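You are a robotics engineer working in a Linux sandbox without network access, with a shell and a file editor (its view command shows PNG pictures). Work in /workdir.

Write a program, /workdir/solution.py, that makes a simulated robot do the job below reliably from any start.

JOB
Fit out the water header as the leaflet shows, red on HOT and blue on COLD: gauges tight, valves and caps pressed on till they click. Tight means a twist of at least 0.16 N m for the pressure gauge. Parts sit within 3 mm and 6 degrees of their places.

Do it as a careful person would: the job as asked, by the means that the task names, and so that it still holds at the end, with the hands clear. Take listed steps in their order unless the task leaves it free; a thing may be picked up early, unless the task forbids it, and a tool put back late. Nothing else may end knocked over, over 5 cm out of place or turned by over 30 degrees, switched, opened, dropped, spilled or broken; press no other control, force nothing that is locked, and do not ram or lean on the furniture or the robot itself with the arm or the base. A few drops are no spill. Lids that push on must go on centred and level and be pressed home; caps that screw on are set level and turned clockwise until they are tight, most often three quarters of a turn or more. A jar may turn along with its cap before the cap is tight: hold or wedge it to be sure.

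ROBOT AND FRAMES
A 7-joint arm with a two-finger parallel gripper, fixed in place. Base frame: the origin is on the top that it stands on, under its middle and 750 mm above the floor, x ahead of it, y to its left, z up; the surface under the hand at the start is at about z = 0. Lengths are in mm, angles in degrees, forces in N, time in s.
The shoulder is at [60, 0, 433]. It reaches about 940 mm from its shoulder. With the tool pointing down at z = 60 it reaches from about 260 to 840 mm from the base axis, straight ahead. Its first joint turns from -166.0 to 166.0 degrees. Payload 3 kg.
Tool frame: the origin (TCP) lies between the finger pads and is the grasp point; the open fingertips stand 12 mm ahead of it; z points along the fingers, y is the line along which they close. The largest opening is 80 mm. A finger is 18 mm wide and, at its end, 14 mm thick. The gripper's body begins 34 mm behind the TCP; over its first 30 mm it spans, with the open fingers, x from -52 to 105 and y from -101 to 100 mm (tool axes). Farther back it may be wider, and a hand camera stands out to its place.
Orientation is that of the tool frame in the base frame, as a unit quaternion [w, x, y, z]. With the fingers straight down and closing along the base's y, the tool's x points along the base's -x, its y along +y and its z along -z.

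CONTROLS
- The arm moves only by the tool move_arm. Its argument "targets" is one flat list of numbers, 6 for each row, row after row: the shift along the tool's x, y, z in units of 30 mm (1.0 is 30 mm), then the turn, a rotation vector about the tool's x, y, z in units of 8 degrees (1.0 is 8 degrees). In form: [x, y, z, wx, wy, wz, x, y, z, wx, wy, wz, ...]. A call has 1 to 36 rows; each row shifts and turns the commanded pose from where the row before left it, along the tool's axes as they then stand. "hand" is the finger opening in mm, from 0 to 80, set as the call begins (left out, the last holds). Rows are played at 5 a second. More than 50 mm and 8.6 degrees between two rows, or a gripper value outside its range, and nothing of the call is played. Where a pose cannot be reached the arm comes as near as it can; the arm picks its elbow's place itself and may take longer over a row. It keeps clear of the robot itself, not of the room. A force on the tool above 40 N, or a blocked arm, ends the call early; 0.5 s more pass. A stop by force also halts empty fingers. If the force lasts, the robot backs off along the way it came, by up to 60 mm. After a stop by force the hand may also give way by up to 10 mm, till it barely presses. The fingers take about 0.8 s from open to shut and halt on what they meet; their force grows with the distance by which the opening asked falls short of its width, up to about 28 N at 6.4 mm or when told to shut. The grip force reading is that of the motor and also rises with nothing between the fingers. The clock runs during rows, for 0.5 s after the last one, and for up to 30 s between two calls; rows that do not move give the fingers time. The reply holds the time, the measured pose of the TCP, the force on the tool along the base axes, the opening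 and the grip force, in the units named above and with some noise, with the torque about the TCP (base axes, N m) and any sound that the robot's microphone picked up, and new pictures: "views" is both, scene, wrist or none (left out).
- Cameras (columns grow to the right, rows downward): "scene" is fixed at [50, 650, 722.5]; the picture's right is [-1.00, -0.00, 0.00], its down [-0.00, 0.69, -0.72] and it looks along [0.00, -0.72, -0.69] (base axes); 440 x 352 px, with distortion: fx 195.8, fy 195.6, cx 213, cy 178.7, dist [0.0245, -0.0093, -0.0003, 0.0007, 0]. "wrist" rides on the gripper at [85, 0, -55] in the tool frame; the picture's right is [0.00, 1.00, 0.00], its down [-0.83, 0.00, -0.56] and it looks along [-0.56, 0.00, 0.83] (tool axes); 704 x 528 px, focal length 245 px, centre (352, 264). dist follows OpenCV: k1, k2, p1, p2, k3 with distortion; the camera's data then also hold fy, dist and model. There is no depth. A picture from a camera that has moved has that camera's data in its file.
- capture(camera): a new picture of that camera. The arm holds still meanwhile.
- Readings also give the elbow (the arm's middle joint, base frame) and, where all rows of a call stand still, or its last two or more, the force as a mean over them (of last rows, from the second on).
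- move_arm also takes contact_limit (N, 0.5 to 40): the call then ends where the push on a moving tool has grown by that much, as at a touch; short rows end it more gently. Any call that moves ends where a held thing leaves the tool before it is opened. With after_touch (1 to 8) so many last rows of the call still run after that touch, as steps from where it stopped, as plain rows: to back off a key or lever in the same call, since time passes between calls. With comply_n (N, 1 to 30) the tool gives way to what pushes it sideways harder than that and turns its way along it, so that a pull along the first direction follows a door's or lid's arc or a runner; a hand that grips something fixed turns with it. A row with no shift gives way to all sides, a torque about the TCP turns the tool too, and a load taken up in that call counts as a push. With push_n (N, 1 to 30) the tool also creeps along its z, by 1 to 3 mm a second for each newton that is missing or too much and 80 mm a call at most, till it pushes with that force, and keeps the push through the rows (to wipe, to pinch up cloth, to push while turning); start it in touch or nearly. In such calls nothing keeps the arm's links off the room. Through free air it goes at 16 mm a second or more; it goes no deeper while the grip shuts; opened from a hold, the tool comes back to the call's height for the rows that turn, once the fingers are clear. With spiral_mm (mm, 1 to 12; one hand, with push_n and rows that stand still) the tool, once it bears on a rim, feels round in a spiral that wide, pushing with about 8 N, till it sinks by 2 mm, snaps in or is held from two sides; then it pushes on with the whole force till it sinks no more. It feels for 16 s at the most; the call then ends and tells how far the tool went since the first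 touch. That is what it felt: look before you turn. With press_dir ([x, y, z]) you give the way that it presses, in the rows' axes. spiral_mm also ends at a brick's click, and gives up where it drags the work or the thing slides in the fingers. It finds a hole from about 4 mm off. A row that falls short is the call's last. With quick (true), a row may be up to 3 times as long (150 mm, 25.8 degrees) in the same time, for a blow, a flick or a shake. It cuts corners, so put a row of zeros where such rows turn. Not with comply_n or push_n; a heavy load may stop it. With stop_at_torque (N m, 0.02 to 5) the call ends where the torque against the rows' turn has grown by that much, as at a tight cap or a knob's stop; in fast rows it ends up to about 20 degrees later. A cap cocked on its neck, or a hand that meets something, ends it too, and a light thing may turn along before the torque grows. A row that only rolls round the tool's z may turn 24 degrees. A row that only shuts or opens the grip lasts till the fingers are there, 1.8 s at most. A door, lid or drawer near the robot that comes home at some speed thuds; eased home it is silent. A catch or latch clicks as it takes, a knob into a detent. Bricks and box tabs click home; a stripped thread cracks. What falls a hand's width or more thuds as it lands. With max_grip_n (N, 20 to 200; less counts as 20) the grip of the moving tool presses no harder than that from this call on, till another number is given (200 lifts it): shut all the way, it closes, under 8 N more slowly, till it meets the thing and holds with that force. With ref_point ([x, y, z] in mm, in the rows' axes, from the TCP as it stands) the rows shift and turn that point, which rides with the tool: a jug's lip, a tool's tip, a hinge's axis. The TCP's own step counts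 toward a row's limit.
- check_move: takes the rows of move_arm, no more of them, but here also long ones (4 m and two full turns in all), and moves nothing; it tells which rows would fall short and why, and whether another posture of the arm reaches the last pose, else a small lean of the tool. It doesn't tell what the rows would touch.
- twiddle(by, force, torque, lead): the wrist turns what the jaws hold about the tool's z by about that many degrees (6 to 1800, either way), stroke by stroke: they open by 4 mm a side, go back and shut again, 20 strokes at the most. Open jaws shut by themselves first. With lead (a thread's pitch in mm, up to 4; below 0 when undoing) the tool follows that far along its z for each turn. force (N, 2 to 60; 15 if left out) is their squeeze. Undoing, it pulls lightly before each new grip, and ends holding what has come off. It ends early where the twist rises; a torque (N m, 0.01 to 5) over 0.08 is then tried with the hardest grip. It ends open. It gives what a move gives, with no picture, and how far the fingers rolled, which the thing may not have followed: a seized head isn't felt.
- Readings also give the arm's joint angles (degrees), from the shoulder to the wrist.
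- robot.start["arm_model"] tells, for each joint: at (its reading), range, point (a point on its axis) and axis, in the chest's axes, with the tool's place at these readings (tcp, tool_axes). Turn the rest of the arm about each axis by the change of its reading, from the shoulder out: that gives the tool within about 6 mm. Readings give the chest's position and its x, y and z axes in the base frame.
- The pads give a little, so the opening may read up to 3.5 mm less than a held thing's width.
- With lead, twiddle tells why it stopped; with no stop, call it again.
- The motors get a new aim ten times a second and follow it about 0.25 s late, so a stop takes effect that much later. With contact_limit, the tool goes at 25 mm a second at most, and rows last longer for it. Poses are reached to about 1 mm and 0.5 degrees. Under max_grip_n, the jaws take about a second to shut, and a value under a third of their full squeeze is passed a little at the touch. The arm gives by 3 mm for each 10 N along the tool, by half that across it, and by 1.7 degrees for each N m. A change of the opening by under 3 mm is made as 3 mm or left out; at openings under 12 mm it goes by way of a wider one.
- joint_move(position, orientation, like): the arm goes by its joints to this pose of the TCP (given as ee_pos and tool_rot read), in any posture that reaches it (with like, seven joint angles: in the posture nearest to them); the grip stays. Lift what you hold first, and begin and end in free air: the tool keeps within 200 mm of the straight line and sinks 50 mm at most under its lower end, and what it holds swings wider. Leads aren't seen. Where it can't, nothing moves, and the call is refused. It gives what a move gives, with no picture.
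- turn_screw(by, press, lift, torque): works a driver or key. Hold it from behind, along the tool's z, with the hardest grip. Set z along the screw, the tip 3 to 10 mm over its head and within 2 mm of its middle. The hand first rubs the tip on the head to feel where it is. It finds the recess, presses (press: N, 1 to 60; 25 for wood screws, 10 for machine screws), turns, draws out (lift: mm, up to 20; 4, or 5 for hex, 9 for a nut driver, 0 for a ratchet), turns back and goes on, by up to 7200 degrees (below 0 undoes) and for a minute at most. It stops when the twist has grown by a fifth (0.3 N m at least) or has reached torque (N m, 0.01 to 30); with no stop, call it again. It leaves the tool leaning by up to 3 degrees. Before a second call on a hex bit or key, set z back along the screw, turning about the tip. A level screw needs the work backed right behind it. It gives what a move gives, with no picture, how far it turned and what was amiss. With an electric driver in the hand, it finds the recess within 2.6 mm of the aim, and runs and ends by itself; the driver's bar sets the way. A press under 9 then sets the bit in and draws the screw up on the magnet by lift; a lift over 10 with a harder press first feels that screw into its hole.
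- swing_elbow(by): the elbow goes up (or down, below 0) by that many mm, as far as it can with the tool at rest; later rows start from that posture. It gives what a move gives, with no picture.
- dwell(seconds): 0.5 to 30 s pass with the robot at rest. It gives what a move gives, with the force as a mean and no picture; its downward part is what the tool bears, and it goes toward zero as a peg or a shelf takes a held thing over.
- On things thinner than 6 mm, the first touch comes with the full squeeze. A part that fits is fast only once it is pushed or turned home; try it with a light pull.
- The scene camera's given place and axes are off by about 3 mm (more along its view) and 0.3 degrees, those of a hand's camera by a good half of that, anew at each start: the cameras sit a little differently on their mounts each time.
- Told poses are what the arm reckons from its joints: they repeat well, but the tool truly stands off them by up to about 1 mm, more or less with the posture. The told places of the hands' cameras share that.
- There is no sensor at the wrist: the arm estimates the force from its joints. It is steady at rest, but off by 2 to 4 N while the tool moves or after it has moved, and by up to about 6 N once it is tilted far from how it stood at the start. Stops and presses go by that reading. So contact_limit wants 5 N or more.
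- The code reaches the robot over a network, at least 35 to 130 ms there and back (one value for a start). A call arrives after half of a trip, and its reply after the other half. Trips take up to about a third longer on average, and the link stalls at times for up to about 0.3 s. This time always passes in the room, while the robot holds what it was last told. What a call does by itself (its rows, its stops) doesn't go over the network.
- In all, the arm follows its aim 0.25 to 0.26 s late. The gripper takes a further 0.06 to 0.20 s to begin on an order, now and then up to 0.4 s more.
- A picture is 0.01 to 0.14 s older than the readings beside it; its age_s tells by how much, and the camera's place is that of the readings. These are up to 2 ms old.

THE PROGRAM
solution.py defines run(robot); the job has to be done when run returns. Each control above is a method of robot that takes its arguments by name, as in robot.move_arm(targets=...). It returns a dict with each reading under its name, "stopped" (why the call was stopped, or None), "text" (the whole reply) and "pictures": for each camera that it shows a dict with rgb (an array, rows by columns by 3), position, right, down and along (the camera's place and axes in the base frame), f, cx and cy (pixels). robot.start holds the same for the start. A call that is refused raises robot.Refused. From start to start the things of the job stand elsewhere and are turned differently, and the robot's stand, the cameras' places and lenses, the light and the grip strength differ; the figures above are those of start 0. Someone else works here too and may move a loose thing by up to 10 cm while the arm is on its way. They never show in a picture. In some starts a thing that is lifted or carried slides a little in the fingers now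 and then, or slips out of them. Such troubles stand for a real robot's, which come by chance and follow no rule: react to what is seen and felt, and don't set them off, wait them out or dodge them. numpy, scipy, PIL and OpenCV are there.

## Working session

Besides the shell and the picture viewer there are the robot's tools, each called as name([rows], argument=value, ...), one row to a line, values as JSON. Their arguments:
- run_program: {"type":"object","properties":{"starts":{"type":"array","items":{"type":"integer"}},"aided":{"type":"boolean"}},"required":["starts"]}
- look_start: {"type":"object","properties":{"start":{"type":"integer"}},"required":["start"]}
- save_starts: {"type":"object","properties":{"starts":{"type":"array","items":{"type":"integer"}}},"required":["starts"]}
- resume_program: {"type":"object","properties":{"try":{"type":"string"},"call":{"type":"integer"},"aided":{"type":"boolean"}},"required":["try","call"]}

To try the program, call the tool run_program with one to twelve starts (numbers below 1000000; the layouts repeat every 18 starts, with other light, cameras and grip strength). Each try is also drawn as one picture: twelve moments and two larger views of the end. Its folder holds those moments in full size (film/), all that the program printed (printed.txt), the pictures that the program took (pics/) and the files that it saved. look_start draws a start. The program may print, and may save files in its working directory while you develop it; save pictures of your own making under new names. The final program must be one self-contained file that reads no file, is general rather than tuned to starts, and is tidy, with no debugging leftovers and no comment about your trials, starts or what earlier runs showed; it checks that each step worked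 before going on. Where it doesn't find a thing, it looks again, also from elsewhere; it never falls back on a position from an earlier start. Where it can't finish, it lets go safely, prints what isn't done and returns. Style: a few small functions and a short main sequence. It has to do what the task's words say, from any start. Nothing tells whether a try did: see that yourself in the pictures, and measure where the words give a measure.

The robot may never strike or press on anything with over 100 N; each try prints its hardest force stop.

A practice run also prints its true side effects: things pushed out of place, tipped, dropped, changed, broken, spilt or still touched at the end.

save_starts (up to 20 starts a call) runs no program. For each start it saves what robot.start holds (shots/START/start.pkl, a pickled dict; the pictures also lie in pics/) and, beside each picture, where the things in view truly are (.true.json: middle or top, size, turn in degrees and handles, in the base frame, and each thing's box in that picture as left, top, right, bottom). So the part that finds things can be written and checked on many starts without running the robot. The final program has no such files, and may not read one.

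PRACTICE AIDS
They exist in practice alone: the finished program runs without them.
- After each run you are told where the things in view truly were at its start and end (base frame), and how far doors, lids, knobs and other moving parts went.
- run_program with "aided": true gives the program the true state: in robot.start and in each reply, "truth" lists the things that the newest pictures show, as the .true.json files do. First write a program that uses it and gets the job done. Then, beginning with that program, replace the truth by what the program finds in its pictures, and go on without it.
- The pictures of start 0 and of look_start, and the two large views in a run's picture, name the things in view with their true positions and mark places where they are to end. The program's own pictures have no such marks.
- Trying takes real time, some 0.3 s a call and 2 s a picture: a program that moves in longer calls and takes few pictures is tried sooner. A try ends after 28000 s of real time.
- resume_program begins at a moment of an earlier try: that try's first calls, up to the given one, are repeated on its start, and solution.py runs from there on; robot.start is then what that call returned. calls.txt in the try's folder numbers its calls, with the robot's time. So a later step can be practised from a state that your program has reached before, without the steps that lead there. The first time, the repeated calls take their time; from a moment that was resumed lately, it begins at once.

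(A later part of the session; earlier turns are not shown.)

View /workdir/view/a.png

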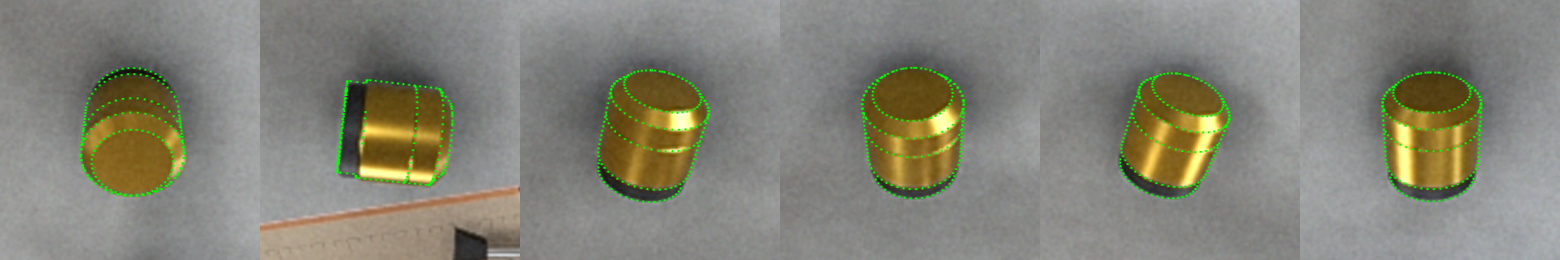

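```bash
cd /workdir && ls && wc -l src/*.py && cat build.sh && cat dev/dbg.py
```

```text
__pycache__
build.sh
dev
pics
runs
shots
solution.py
src
start0
view
   85 src/a_base.py
  107 src/b_shapes.py
   90 src/c_models.py
  297 src/d_vision.py
  257 src/e_scene.py
  150 src/f_arm.py
  227 src/g_plan.py
  381 src/h_job.py
 1594 total
#!/bin/bash
cd /workdir
if [ "$1" = final ]; then cat src/*.py | grep -v '#DBG' > solution.py; else cat src/*.py dev/dbg.py "$@" > solution.py; fi
python3 -m py_compile solution.py && wc -l solution.py


np.set_printoptions(precision=2,suppress=True,linewidth=220,legacy='1.25')
import pickle,time,builtins,traceback
_LOG=open('log.txt','w')
def print(*a,**k):
    builtins.print(*a,file=_LOG,flush=True)
    if not str(a[0]).startswith((' ','take','clear','header')): builtins.print(*a)
KNOWN={'time_s','ee_pos','tool_rot','wrist_force','wrist_torque','finger_gap','finger_force','joint angles','elbow','chest position','chest axes','stopped','text','pictures','truth',"joints allow a turn about the tool's z of",'mean force'}
_n=[0]; HINV=[np.eye(4)]; _F=[None]; _PICS=[]
class _Spy:
    def __init__(s,r): s.r=r; s.start=r.start; s.Refused=r.Refused
    def __getattr__(s,control):
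        def go(**o):
            l=getattr(s.r,control)(**o); _n[0]+=1; f=_F[0]
            if control!='capture':
                print(f' #{_n[0]}',control,{k:v for k,v in o.items() if k not in('targets','position','orientation','like')},'t',l['time_s'],'p',apply(HINV[0],l['ee_pos']).round(1),'F',l['wrist_force'],'gap',l['finger_gap'],'j',np.round(l['joint angles']).astype(int),(l['stopped'] or '')[:90],{k:str(v)[:150] for k,v in l.items() if k not in KNOWN and not k.startswith('stopped in')} or '')
            else:
                print(f' #{_n[0]} picture',len(_PICS)+1)
                sc=f.scene; pk=lambda ts:[(t.kind.name,t.pose) for t in ts]
                _PICS.append(dict(n=_n[0],gap=f.arm.gap,joints=f.arm.joints,truth=l.get('truth'),mount=f.mount,grey=f.grey,header=sc and sc.header,loose=sc and pk(sc.loose),fitted=sc and pk(sc.fitted),held=f.grasp and (f.grasp.thing.kind.name,f.grasp.held,f.grasp.way,f.grasp.thing.pose)))
                pickle.dump(_PICS,open('pics.pkl','wb'))
            return l
        return go
_init=Scout.__init__
def _dbg_init(s,robot):
    _F[0]=s; _init(s,_Spy(robot))
Scout.__init__=_dbg_init
_survey=Scout.survey
def _dbg_survey(s):
    _survey(s); HINV[0]=inverse(s.scene.header)
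    print('header',s.scene.header[:2,3],heading(s.scene.header[:,0]),'missing',{k.name:s.scene.missing(k) for k in KIT if s.scene.missing(k)})
    pickle.dump((s.scene.header,s.mount,s.grey,[(t.kind.name,t.pose) for t in s.scene.loose],s.scene.furniture),open('survey.pkl','wb'))
Scout.survey=_dbg_survey
_run=run
def run(robot):
    _run(robot); f=_F[0]
    f.travel(f.scene.header@hand_pose((40,-110,300),90,0),80); l=f.arm.call('capture',camera='wrist')
    print('calls',_n[0],'t',f.arm.readings['time_s'],'cpu',round(time.process_time()))
```

```bash
cd /workdir && cat src/a_base.py src/b_shapes.py src/c_models.py
```

```text
"""Fit out the water header: gauges, valves, pipe stubs and test caps, in the leaflet's order.

Lengths are mm, angles degrees. Poses are 4x4 matrices in the base frame. A part's own z runs
from its foot to its top; a valve's lever points along its own x.
"""
import contextlib
import copy
import functools
import itertools

import cv2
import numpy as np
from scipy.spatial import cKDTree
from scipy.spatial.transform import Rotation

X, Y, Z = np.eye(3)


# ---------------------------------------------------------------- geometry

def pose(at=(0, 0, 0), turn=(0, 0, 0)):
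    """The pose at a point, turned by a rotation vector."""
    T = np.eye(4)
    T[:3, :3] = cv2.Rodrigues(np.radians(np.asarray(turn, float)))[0]
    T[:3, 3] = at
    return T


def inverse(T):
    out = np.eye(4)
    out[:3, :3] = T[:3, :3].T
    out[:3, 3] = -T[:3, 3] @ T[:3, :3]
    return out


def apply(T, points):
    return np.asarray(points, float) @ T[:3, :3].T + T[:3, 3]


def shifted(T, by):
    return pose(by) @ T


def unit(v):
    return v / np.maximum(np.linalg.norm(v, axis=-1, keepdims=True), 1e-9)


def heading(v):
    return np.degrees(np.arctan2(v[1], v[0]))


def towards(angle):
    return np.array([np.cos(np.radians(angle)), np.sin(np.radians(angle)), 0.0])


def angle_between(a, b):
    return np.degrees(np.arccos(np.clip(unit(a) @ unit(b), -1, 1)))


def turn_between(A, B):
    """The rotation vector, in A's axes, that turns A into B."""
    return Rotation.from_matrix(A[:3, :3].T @ B[:3, :3]).as_rotvec(degrees=True)


def alike(A, B, shift, turn):
    return np.linalg.norm((A - B)[:3, 3]) < shift and np.linalg.norm(turn_between(A, B)) < turn


def spaced(path, step, turn=8.0):
    """The path with poses put in, so that none is more than a step or a turn from the one before."""
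    out = [path[0]]
    for A, B in zip(path, path[1:]):
        shift, swing = B[:3, 3] - A[:3, 3], turn_between(A, B)
        n = int(max(np.linalg.norm(shift) / step, np.linalg.norm(swing) / turn)) + 1
        out += [shifted(A @ pose(turn=swing * t), shift * t) for t in np.arange(1, n + 1) / n]
    return out


def wrapped(angle):
    return (angle + 180) % 360 - 180


def hand_pose(at, yaw, pitch=0.0, roll=0.0):
    """Fingers down, the camera looking towards yaw; pitch swings the fingers that way."""
    return pose(at, Z * yaw) @ pose(turn=X * roll) @ pose(turn=Y * (180 - pitch))


# ---------------------------------------------------------------- shapes

PAINTS = RED, BLUE, BRASS, COPPER, WOOD, BLACK, WHITE = range(7)
NOTHING = -1


class Piece:
    """A convex solid of one paint between two polygons."""

    def __init__(self, paint, foot, top):
        self.paint, n = paint, len(foot)
        self.corners = np.vstack([foot, top])
        self.middle = self.corners.mean(0)
        self.radius = np.linalg.norm(self.corners - self.middle, axis=1).max()
        after = np.roll(np.arange(n), -1)
        end = unit(np.cross(top[1] - top[0], top[2] - top[1]))
        self.normals = np.vstack([unit(np.cross(foot[after] - foot, top - foot)), -end, end])
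        self.offsets = (self.normals * np.vstack([foot, foot[:1], top[:1]])).sum(1)
        self.edges = [edge for i, j in enumerate(after) for edge in
                      ((foot[i], foot[j], i, n), (top[i], top[j], i, n + 1), (foot[j], top[j], i, j))]
        self.faces = [(foot[i], foot[j], top[j], top[i]) for i, j in enumerate(after)]
        for ring in (foot, top):
            self.faces += [(ring[i], ring[j], ring.mean(0), ring.mean(0)) for i, j in enumerate(after)]
        self.face_normals = self.normals[np.r_[0:n, [n] * n, [n + 1] * n]]


def drum(paint, z0, z1, r0, r1=None, at=np.eye(4), sides=24):
    angles = np.arange(sides) * 2 * np.pi / sides
    ring = np.c_[np.cos(angles), np.sin(angles), 0 * angles] * (1 + (np.pi / sides) ** 2 / 6)
    return Piece(paint, apply(at, ring * r0 + Z * z0), apply(at, ring * (r1 or r0) + Z * z1))


def block(paint, xs, ys, zs):
    ring = np.array([[xs[i], ys[j], 0.0] for i, j in ((0, 0), (1, 0), (1, 1), (0, 1))])
    return Piece(paint, ring + Z * zs[0], ring + Z * zs[1])


def taper(foot, top, at=np.eye(4)):
    """A solid between two level rectangles, each given as (xs, ys, z)."""
    return Piece(WHITE, *(apply(at, block(WHITE, xs, ys, (z, z + 1)).corners[:4]) for xs, ys, z in (foot, top)))


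class Shape:
    """Pieces joined into one thing, with points spread along its edges and over its skin.
    Its creases are rings (z, radius) that show from close by, though the paint does not change there."""

    def __init__(self, pieces, edge_step=1.5, skin_step=4.0, dots=110, creases=()):
        self.pieces = pieces
        self.creases = np.array([np.r_[towards(a) * r + Z * z, towards(a + 90)]
                                 for z, r in creases for a in range(0, 360, 8)]).reshape(-1, 6)
        edges, skin = [], []
        for piece in pieces:
            for a, b, i, j in piece.edges:
                n = max(1, round(np.linalg.norm(b - a) / edge_step))
                edges += [np.r_[a + (b - a) * t, unit(b - a), piece.normals[i], piece.normals[j],
                                piece.middle, piece.paint] for t in (np.arange(n) + 0.5) / n]
            for (a, b, c, d), normal in zip(piece.faces, piece.face_normals):
                area = np.linalg.norm(np.cross(c - a, d - b)) / 2
                m, n = (max(1, round(np.linalg.norm(side) / skin_step)) for side in (b - a, d - a))
                for s, t in itertools.product((np.arange(m) + 0.5) / m, (np.arange(n) + 0.5) / n):
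                    point = (a + (b - a) * s) * (1 - t) + (d + (c - d) * s) * t
                    share = area / (m * n) * (2 * (1 - t) if (c == d).all() else 1)
                    skin.append(np.r_[point, normal, share, piece.paint])
        self.edges, skin = np.array(edges), np.array(skin)
        self.skin = skin[~self.contains(skin[:, :3] + 0.3 * skin[:, 3:6])]
        sharp = (self.edges[:, 6:9] * self.edges[:, 9:12]).sum(1) < 0.6
        self.points = np.vstack([self.skin[:, :3], self.edges[sharp, :3][::2]])
        area = np.cumsum(self.skin[:, 6])
        self.dots = self.skin[np.searchsorted(area, (np.arange(dots) + 0.5) / dots * area[-1])]
        self.dots[:, 6] = area[-1] / dots

    def contains(self, points):
        return np.any([(points @ p.normals.T < p.offsets).all(1) for p in self.pieces], axis=0)

    def cast(self, eye, points):
        """Paint first met by the rays from eye through points, and where (1 at the point)."""
        rays = points - eye
        paint, reach = np.full(len(rays), NOTHING), np.full(len(rays), np.inf)
        for p in self.pieces:
            near = np.linalg.norm(np.cross(unit(rays), p.middle - eye), axis=1) < p.radius
            near = np.flatnonzero(near)
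            slope = rays[near] @ p.normals.T + 1e-12
            t = (p.offsets - p.normals @ eye) / slope
            enter, leave = np.where(slope < 0, t, 0).max(1), np.where(slope > 0, t, np.inf).min(1)
            hit = (enter < leave) & (enter < reach[near])
            paint[near[hit]], reach[near[hit]] = p.paint, enter[hit]
        return paint, reach

    def outline(self, eye, focal):
        """Seen borders between paints: points, outward directions, inner and outer paints."""
        sight = self.edges[:, :3] - eye
        e = self.edges[(sight * self.edges[:, 6:9]).sum(1) * (sight * self.edges[:, 9:12]).sum(1) < 0]
        points, paint = e[:, :3], e[:, 15].astype(int)
        out = unit(np.cross(e[:, 3:6], points - eye))
        out *= np.sign((out * (points - e[:, 12:15])).sum(1, keepdims=True))
        far = np.linalg.norm(points - eye, axis=1)
        pixel = out * far[:, None] / focal
        _, reach = self.cast(eye, points + 0.1 * pixel)
        inner, outer = self.cast(eye, points - pixel)[0], self.cast(eye, points + 1.5 * pixel)[0]
        seen = (inner == paint) & (outer != paint) & ((1 - reach) * far < 1.0)
        sight = self.creases[:, :3] - eye
        own, reach = self.cast(eye, self.creases[:, :3])
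        shows = (abs(1 - reach) * far.mean() < 0.6) & (far.mean() < 0.9 * focal)
        creases = self.creases[:, :3], unit(np.cross(self.creases[:, 3:], sight)), own, own
        return [np.concatenate([a[seen], b[shows]]) for a, b in zip((points, out, paint, outer), creases)]


# ---------------------------------------------------------------- the things of the job

# The header's frame: origin between the middle spigots, x towards the gauges, y towards HOT.
SPIGOT_TOP, NIPPLE_TOP, NIPPLE_X, SPIGOT_XS = 72.5, 68.0, 165.0, (-75.0, 0.0, 75.0)
ROW_Y = {RED: 42.0, BLUE: -42.0}
BOARD = block(WOOD, (-139.7, 239.3), (-84.7, 84.7), (0, 18.1))
BENCH_X, BENCH_Y = (-545, 645), (-545, 150)


def header_shape():
    pieces = [BOARD]
    for paint, y in ROW_Y.items():
        along, nipple = pose((0, y, 36.2), Y * 90), pose((NIPPLE_X, y, 0))
        pieces += [drum(COPPER, *size, at=along)
                   for size in ((-121, 216, 13.1), (-121.1, -109.2, 14.6), (204.1, 216.1, 14.6))]
        pieces += [block(paint, xs, (y - 16.8, y + 16.8), (18, 50.7)) for xs in ((-45.2, -30.8), (96.8, 139.3))]
        pieces += [drum(BRASS, 42, 56.5, 11.4, at=nipple), drum(BRASS, 56.5, NIPPLE_TOP, 5.8, at=nipple)]
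        for spigot in (pose((x, y, 0)) for x in SPIGOT_XS):
            pieces += [drum(COPPER, 42, 56.5, 11.4, at=spigot), drum(COPPER, 56.5, SPIGOT_TOP, 7.7, at=spigot)]
    return Shape(pieces, 3, 6, 600)


HEADER = header_shape()
LEAFLET_X = -165
LEAFLET = Shape([taper(((-290, 280), (0, 30), 0), ((-290, 280), (150, 180), 260))], 3, 10)
# The hand comes down from above, so what overhangs counts as solid all the way down.
BACK_SIGN = Shape([block(WHITE, (138, 568), (134, 200), (0, 5)), block(WHITE, (136, 568), (176, 330), (0, 260))]
                  + [taper(((x - 7, x + 7), (138, 180), 0), ((x - 7, x + 7), (176, 180), 95)) for x in (225, 479)], 3, 12)
ROBOT_STAND = Shape([block(BLACK, (-200, 147), (-130, 215), (0, 100)), drum(WHITE, 100, 330, 75, at=pose(X * 60), sides=16),
                     drum(WHITE, 100, 700, 28, at=pose((-150, 180, 0)), sides=12)], 3, 10)


class Kind:
    """A sort of thing: its shape, the ways it rests (tilt, roll), its width between the pads,
    where along it they may hold it, and the tilt from which it still comes to stand."""

    def __init__(self, name, paint, pieces, stances, width=0.0, holds=(), sway=0.0, creases=()):
        self.name, self.paint, self.stances, self.width, self.holds = name, paint, stances, width, holds
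        self.shape, self.sway = Shape(pieces, creases=creases), sway
        self.corners = np.vstack([piece.corners for piece in pieces])
        self.length = self.corners[:, 2].max()
        self.middle = Z * self.length / 2


def valve(name, paint):
    profile = ((8.4, 12.7), (15.5, 12.7), (21.4, 13.65), (32.7, 13.65), (38.7, 12.7), (52.1, 12.7))
    pieces = [drum(paint, z0, z1, r0, r1) for (z0, r0), (z1, r1) in zip(profile, profile[1:])]
    pieces += [drum(BRASS, 0, 1, 12.7, 13.7), drum(BRASS, 1, 8.4, 13.7), drum(BLACK, 52.1, 57, 11.85),
               drum(paint, 12, 18, 4, at=pose(Z * 28, Y * 90), sides=12),
               block(paint, (17.5, 24.3), (-3.1, 3.1), (14.9, 41.5))]
    return Kind(name, paint, pieces, ((90, 65), (90, -65), (0, 0), (180, 0)), 25, (48.5, 50, 51.5, 5), 10,
                ((0, 9.6), (57, 9.8)))


def stub(name, paint):
    return Kind(name, paint, [drum(paint, 0, 80, 7.85)], ((0, 0), (90, 0)), 16, (69, 40, 11), 6,
                ((0, 5.7), (20.7, 7.85), (24.2, 7.85), (80, 5.7)))


VALVES = {RED: valve("red valve", RED), BLUE: valve("blue valve", BLUE)}
STUBS = {RED: stub("red stub", RED), BLUE: stub("blue stub", BLUE)}
CAP = Kind("cap", BRASS, [drum(BLACK, 0, 5.1, 12), drum(BRASS, 5.1, 24.2, 12.9), drum(BRASS, 24.2, 27.2, 12.9, 10)],
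           ((0, 0), (90, 0), (180, 0)), 26, (16.5, 11), 20, ((0, 9.8), (17.6, 12.9), (24.2, 12.9), (27.2, 10)))
GAUGE = Kind("gauge", WHITE, [drum(BRASS, 0, 17.3, 12), drum(BLACK, 17.3, 19.3, 21.5, 24.5), drum(BLACK, 19.3, 37.8, 24.55),
                              drum(BLACK, 37.8, 38.7, 24.55, 22.8), drum(WHITE, 38.3, 38.8, 22.1)],
             ((0, 0), (57, 0), (90, 0), (180, 0)), 50, (28.3,), 17)
RACK = Kind("rack", WOOD, [block(WOOD, (-75, 75), (-25, 25), (0, 24))], ((0, 0),))
HOLES = ((-50, 0, 5), (0, 0, 5), (50, 0, 5))
KIT = {VALVES[RED]: 3, VALVES[BLUE]: 3, CAP: 6, GAUGE: 2, RACK: 2, STUBS[RED]: 3, STUBS[BLUE]: 3}
VALVE_SEAT, STUB_SEAT, CAP_SEAT, GAUGE_SEAT = 56.5, 94.5, 155.5, 56.0


class Step:
    """A part, its seat on the header, and the height of the mouth that leads to the seat."""

    def __init__(self, kind, seat, mouth, place):
        self.kind, self.seat, self.mouth, self.name = kind, seat, mouth, f"{kind.name} on {place}"


def steps(header):
    """The steps in the leaflet's order."""
    sides = {RED: "HOT", BLUE: "COLD"}
    outlets = [(paint, header @ pose((x, y, 0)), f"{sides[paint]} outlet {n}")
               for paint, y in ROW_Y.items() for n, x in enumerate(SPIGOT_XS, 1)]
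    return ([Step(GAUGE, header @ pose((NIPPLE_X, y, GAUGE_SEAT)), NIPPLE_TOP, sides[p]) for p, y in ROW_Y.items()]
            + [Step(VALVES[p], T @ pose(Z * VALVE_SEAT, -Z * 90), SPIGOT_TOP, name) for p, T, name in outlets]
            + [Step(STUBS[p], T @ pose(Z * STUB_SEAT), VALVE_SEAT + VALVES[p].length, name) for p, T, name in outlets]
            + [Step(CAP, T @ pose(Z * CAP_SEAT), STUB_SEAT + STUBS[p].length, name) for p, T, name in outlets])
```

```bash
cd /workdir && cat src/d_vision.py
```

```text
# ---------------------------------------------------------------- seeing

CAMERA_IN_TOOL = pose((85, 0, -55)) @ pose(turn=-Y * 34.22) @ pose(turn=Z * 90)
PAD_Z = 3.7


def ramp(value, zero, one):
    return np.clip((value - zero) / (one - zero), 0, 1)


def grey_of(pictures):
    """The colour that grey things have in these pictures."""
    colours = np.vstack([p["rgb"][::6, ::6].reshape(-1, 3) for p in pictures]) + 0.5
    colours = colours[(colours.min(1) > 0.65 * colours.max(1)) & (abs(colours.max(1) - 140) < 105)]
    return np.median(colours / colours.mean(1, keepdims=True), 0)


def paint_maps(rgb):
    """How much each pixel looks like each paint, from 0 to 1."""
    hue, sat, val = cv2.split(cv2.cvtColor(cv2.GaussianBlur(rgb, (0, 0), 0.7), cv2.COLOR_RGB2HSV))
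    hue = (hue + 60) % 360 - 60
    lit = ramp(val, 0.04, 0.10)
    around = cv2.resize(cv2.medianBlur((val[::4, ::4] * 255).astype(np.uint8), 41), val.shape[::-1]) / 255

    def band(low, high, soft):
        return ramp(hue, low - soft, low + soft) * ramp(hue, high + soft, high - soft) * lit

    red = band(-25, 11, 3) * ramp(sat, 0.22, 0.5)
    blue = band(200, 245, 10) * ramp(sat, 0.18, 0.42)
    brass = np.maximum(band(31, 65, 3) * ramp(sat, 0.42, 0.58), band(44, 68, 3) * ramp(sat, 0.15, 0.25) * ramp(val, 0.6, 0.8))
    copper = band(11, 28, 3) * ramp(sat, 0.4, 0.52)
    wood = band(24, 44, 3) * ramp(sat, 0.11, 0.19) * ramp(sat, 0.62, 0.5)
    black = ramp(val / (around + 0.01), 0.8, 0.5) * np.maximum(ramp(sat, 0.4, 0.25), ramp(val, 0.16, 0.1))
    white = ramp(val / (around + 0.01), 0.9, 1.25) * ramp(sat, 0.2, 0.1)
    return np.float32([red, blue, brass, copper, wood, black, white])


def finger_pieces(gap):
    """The pads and the fingers, in the tool frame."""
    def level(side, x, y0, y1, z):
        y0, y1 = sorted((side * (gap / 2 + y0), side * (gap / 2 + y1)))
        return np.array([[-x, y0, z], [x, y0, z], [x, y1, z], [-x, y1, z]], float)

    pieces = []
    for side in (-1, 1):
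        pieces += [Piece(BLACK, level(side, 9, 0, 8, -5), level(side, 9, 0, 8, 12)),
                   Piece(WHITE, level(side, 9, 8, 14, -5), level(side, 9, 8, 14, 12)),
                   Piece(WHITE, level(side, 10.5, 16, 26.5, -25), level(side, 9, 7, 15, -5)),
                   Piece(WHITE, level(side, 10.5, 9, 26.5, -36), level(side, 10.5, 9, 26.5, -25))]
    return pieces


class View:
    """One picture of the hand's camera; mount is that camera's offset from its told place."""

    def __init__(self, picture, gap, grey, mount=np.eye(4)):
        self.rgb = np.minimum(picture["rgb"] / (255 * grey), 1).astype(np.float32)
        self.focal, self.centre = picture["f"], np.array([picture["cx"], picture["cy"]]) - 0.5
        self.told = pose(picture["position"])
        self.told[:3, :3] = Rotation.from_matrix(
            np.c_[picture["right"], picture["down"], picture["along"]]).as_matrix()
        self.tool, self.gap = self.told @ inverse(CAMERA_IN_TOOL), gap
        self.paints = paint_maps(self.rgb)
        self.set_mount(mount)

    def set_mount(self, mount):
        """clear is where the hand does not hide the room; open is what no known thing explains."""
        self.camera = self.told @ mount
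        hand = np.zeros(self.rgb.shape[:2], np.uint8)
        for piece in finger_pieces(self.gap) + [block(WHITE, (-24, 24), (-101, 101), (-64, -34))]:
            cv2.fillConvexPoly(hand, self.hull(piece, self.tool), 1, shift=3)
        hand[[0, -1]] = hand[:, [0, -1]] = 1
        self.clear = 1 - cv2.dilate(hand, np.ones((5, 5))).astype(np.float32)
        self.open = self.clear.copy()

    def hide(self, shape, T):
        """Take out the pixels of a thing that stands in front of what is sought."""
        mask = np.zeros(self.rgb.shape[:2], np.uint8)
        for piece in shape.pieces:
            cv2.fillConvexPoly(mask, self.hull(piece, T), 1, shift=3)
        free = 1 - cv2.dilate(mask, np.ones((9, 9)))
        self.clear, self.open = self.clear * free, self.open * free

    def colourless(self):
        """This view with all that is red or blue closed, since it may stand in front of what is sought."""
        view = copy.copy(self)
        view.open = self.open * (cv2.dilate(self.paints[RED] + self.paints[BLUE], np.ones((3, 3))) < 0.3)
        return view

    def hull(self, piece, T):
        """The piece's outline in eighths of a pixel."""
        corners = np.clip(self.project(apply(T, piece.corners)), -3000, 3000)
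        return cv2.convexHull(np.round(8 * corners).astype(np.int32))[:, 0]

    def window(self, hulls):
        corners = np.vstack(hulls) // 8
        low, high = (np.clip(c, 0, self.rgb.shape[1::-1]) for c in (corners.min(0) - 7, corners.max(0) + 8))
        return low.astype(np.int32), np.s_[low[1]:high[1], low[0]:high[0]]

    def explain(self, shape, T):
        """Close the pixels that show this thing."""
        for piece in shape.pieces:
            hull = self.hull(piece, T)
            low, window = self.window([hull])
            mask = np.zeros(self.open[window].shape, np.uint8)
            if mask.size:
                cv2.fillConvexPoly(mask, hull - 8 * low, 1, shift=3)
                mask = cv2.dilate(mask, np.ones((5, 5))) & (self.paints[piece.paint][window] > 0.3)
                self.open[window] *= 1 - cv2.dilate(mask, np.ones((3, 3)))

    def cover(self, kind, T):
        """Pixels that show the thing's paints, open pixels that should, all of its pixels, and spill."""
        eye = apply(inverse(T), self.camera[:3, 3])
        pieces = sorted(kind.shape.pieces, key=lambda p: -np.linalg.norm(p.middle - eye))
        hulls = [self.hull(piece, T) for piece in pieces]
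        low, window = self.window(hulls)
        free = self.open[window]
        if not free.size or apply(inverse(self.camera) @ T, kind.corners)[:, 2].min() < 10:
            return np.zeros(4)
        label = np.zeros(free.shape, np.uint8)
        for piece, hull in zip(pieces, hulls):
            cv2.fillConvexPoly(label, hull - 8 * low, piece.paint + 1, shift=3)
        paints, inside = self.paints[(slice(None),) + window], np.minimum(label, 1)
        shown = sum((paints[p] * free)[label == p + 1].sum() for p in {piece.paint for piece in pieces})
        rim = cv2.dilate(inside, np.ones((9, 9))) - cv2.dilate(inside, np.ones((3, 3)))
        due, whole = (free * inside).sum(), cv2.contourArea(cv2.convexHull(np.vstack(hulls))) / 64
        return np.array([shown, due, whole, due * (paints[kind.paint] * free * rim).sum() / (rim.sum() + 1)])

    def project(self, points):
        p = apply(inverse(self.camera), points)
        return self.centre + self.focal * p[..., :2] / np.maximum(p[..., 2:], 1.0)

    def on_level(self, pixels, z):
        """Where the rays through pixels come down to a height."""
        pixels = (np.asarray(pixels, float) - self.centre) / self.focal
        rays = pixels @ self.camera[:3, :2].T + self.camera[:3, 2]
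        return self.camera[:3, 3] + rays * (z - self.camera[2, 3]) / np.minimum(rays[..., 2:], -1e-3)


def sample(image, pixels):
    """The image's values at pixels (rows by columns by 2); zero outside."""
    return cv2.remap(image, np.clip(pixels, -9, 9999).astype(np.float32), None, cv2.INTER_LINEAR)


def sample_paints(view, paints, pixels):
    out = np.zeros(pixels.shape[:2], np.float32)
    for paint in set(paints) - {NOTHING}:
        out[paints == paint] = sample(view.paints[paint], pixels[paints == paint])
    return out


def find_borders(view, shape, T, reach):
    """Seek the shape's borders within reach pixels of where pose T puts them."""
    points, out, inner, outer = shape.outline(apply(inverse(T), view.camera[:3, 3]), view.focal)
    pixels = view.project(apply(T, points))
    seen = sample(view.clear, pixels[None])[0] > 0.99
    points, out, inner, outer, pixels = (a[seen] for a in (points, out, inner, outer, pixels))
    if not len(points):
        return points, pixels, pixels, np.zeros(0)
    normal = unit(view.project(apply(T, points + 0.1 * out)) - pixels)
    along = np.cross(out, points - apply(inverse(T), view.camera[:3, 3]))
    along = unit(view.project(apply(T, points + 0.1 * unit(along))) - pixels)
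    normal = unit(normal - along * (normal * along).sum(1, keepdims=True))
    steps = np.arange(-2 * reach - 6, 2 * reach + 7) / 2
    line = pixels[:, None] + normal[:, None] * steps[None, :, None]
    colour = sum(sample(view.rgb, line + along[:, None] * k) for k in (-1, 0, 1)) / 3
    change = np.zeros(line.shape[:2])
    change[:, 1:-1] = np.linalg.norm(colour[:, 2:] - colour[:, :-2], axis=2)
    own, other = sample_paints(view, inner, line), sample_paints(view, outer, line)
    likely = np.roll(own, 4, 1) * (1 - np.roll(own, -4, 1))
    likely *= np.where(outer[:, None] == NOTHING, 1, 0.3 + 0.7 * np.roll(other, -4, 1))
    likely[inner == outer] = 0.7
    score = change * likely * np.exp(-0.5 * (steps / reach) ** 2) * (abs(steps) <= reach)
    rows, best = np.arange(len(points))[:, None], score.argmax(1)[:, None]
    near = np.clip(best + np.arange(-2, 3), 0, len(steps) - 1)
    near = np.clip(near[rows, change[rows, near].argmax(1)[:, None]] + np.arange(-3, 4), 0, len(steps) - 1)
    peak = np.maximum(change[rows, near] - 0.5 * change[rows, near].max(1, keepdims=True), 0) + 1e-9
    found = pixels + normal * ((peak * steps[near]).sum(1) / peak.sum(1))[:, None]
    return points, found, normal, ramp(score.max(1), 0.008, 0.04)


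def nudged(T, frame, step):
    """T after a shift and a turn (six numbers) in the axes and about the origin of frame."""
    return frame @ pose(step[:3], step[3:]) @ inverse(frame) @ T


def misfit(view, borders, T):
    """Pixels by which the shape at T misses the borders found, weighted."""
    points, found, normal, weight = borders
    return np.sqrt(weight) * ((view.project(apply(T, points)) - found) * normal).sum(1)


def agreement(view, shape, T):
    """The share of the shape's outline that the view shows within a pixel of where T puts it."""
    points, found, normal, weight = find_borders(view, shape, T, 4)
    return weight[abs(misfit(view, (points, found, normal, 1), T)) < 1].sum() / (len(points) + 10)


def adjust(views, shape, placed, slack, reaches):
    """The step, of about slack at most, with which placed(view, step) lays the shape on its borders."""
    step, slack = np.zeros(len(slack)), np.array(slack, float)
    for reach in reaches:
        borders = [find_borders(view, shape, placed(view, step * slack), reach) for view in views]

        def misses(s):
            return np.concatenate([misfit(v, b, placed(v, s * slack)) for v, b in zip(views, borders)])

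        for _ in range(3):
            miss = misses(step)
            slope = np.array([misses(step + 1e-3 * e) - miss for e in np.eye(len(step))]) / 1e-3
            trusted = slope / (1 + (4 * miss / reach) ** 2)
            step -= np.linalg.solve(trusted @ slope.T + np.eye(len(step)), trusted @ miss + step)
    return step * slack


def fit(views, shape, guess, frame, slack, reaches=(8, 4, 2, 2)):
    """The pose near guess that the views show; slack is given in frame's axes."""
    return nudged(guess, frame, adjust(views, shape, lambda _, s: nudged(guess, frame, s), slack, reaches))


def calibrate(views, header):
    """The header's pose and the camera's mount, from views in which the camera sits as told."""
    def level(s):
        return header @ pose((s[0], s[1], 0), Z * s[2])

    def placed(view, s):
        return view.camera @ inverse(view.told @ pose(s[3:6], s[6:])) @ level(s)

    step = adjust(views, HEADER, placed, (5, 5, 1, 1, 1, 1.5, 0.1, 0.1, 0.1), (8, 5, 3, 2, 2))
    return level(step), pose(step[3:6], step[6:])


def match(views, shape, poses):
    """A quick test of many poses: the open pixels that show the shape's paints, and those that should."""
    dots, poses = shape.dots, np.array(poses)
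    points = (poses[:, :3, :3] @ dots[:, :3].T + poses[:, :3, 3:]).transpose(2, 0, 1)
    normals = (poses[:, :3, :3] @ dots[:, 3:6].T).transpose(2, 0, 1)
    shown, due = np.zeros(len(poses)), np.zeros(len(poses))
    for view in views:
        back = view.camera[:3, 3] - points
        depth = np.maximum(-back @ view.camera[:3, 2], 1)
        pixels = view.project(points)
        area = dots[0, 6] * np.maximum(np.einsum("ijk,ijk->ij", normals, back), 0) * view.focal ** 2 / depth ** 3
        area *= sample(view.open, pixels) * (depth > 20)
        shown += (area * sample_paints(view, dots[:, 7].astype(int), pixels)).sum(0)
        due += area.sum(0)
    return shown, due


def spots(view, paint, z, least):
    """Middles, at height z, of the patches of a paint that cover at least so many square mm."""
    mask = (view.paints[paint] * view.clear > 0.5).astype(np.uint8)
    _, _, stats, middles = cv2.connectedComponentsWithStats(cv2.morphologyEx(mask, cv2.MORPH_OPEN, np.ones((2, 2))))
    places = view.on_level(middles[1:], z)
    depth = (places - view.camera[:3, 3]) @ view.camera[:3, 2]
    area = stats[1:, cv2.CC_STAT_AREA] * (depth / view.focal) ** 2
    return places[(area > least) & (area < 12000) & (np.linalg.norm(places, axis=1) < 1000)]


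def level_frame(T):
    return pose(T[:3, 3])


def find_header(views):
    """The header's pose from a red and a blue clamp side by side, or None."""
    guesses = []
    for view in views:
        for red, blue in itertools.product(spots(view, RED, 48, 250), spots(view, BLUE, 48, 250)):
            if 60 < np.linalg.norm(red - blue) < 110:
                across = pose((red + blue) / 2 * [1, 1, 0], Z * (heading(red - blue) - 90))
                guesses += [across @ pose(turn=Z * turn) @ pose(-X * x)
                            for x in (117.5, -37.5) for turn in (-8, -4, 0, 4, 8)]
    if not guesses:
        return None
    shown, due = match(views, HEADER, guesses)
    best = guesses[np.argmax(shown - 0.4 * due)]
    best = fit(views, HEADER, best, level_frame(best), (20, 20, 1, 0.01, 0.01, 5), (10, 6, 3, 2))
    shown, due = match(views, HEADER, [best])
    return pose(best[:3, 3] * [1, 1, 0], Z * heading(best[:, 0])) if shown[0] > 0.4 * due[0] > 0 else None


def find_leaflet(views, header):
    """The pose of the leaflet's foot, from the step in brightness along its lower edge."""
    strip = np.dstack(np.meshgrid(np.arange(-130, 131, 6.0), np.arange(-45, 45.0), 0))
    best, found = 0.3, header @ pose((LEAFLET_X, 105, 0))
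    for turn in np.arange(-9, 9.1, 0.5):
        T, steps = header @ pose((LEAFLET_X, 140, 0), Z * turn), np.zeros(len(strip))
        for view in views:
            pixels = view.project(apply(T, strip))
            if sample(view.clear, pixels).min() > 0.9:
                light = np.log(sample(view.rgb, pixels).mean(2) + 0.02)
                steps += np.percentile(cv2.filter2D(light, -1, np.sign(np.arange(-5, 6))[:, None] / 5), 30, axis=1)
        if steps.max() > best:
            best, found = steps.max(), T @ pose(Y * (strip[steps.argmax(), 0, 1] - 7.5))
    return found
```

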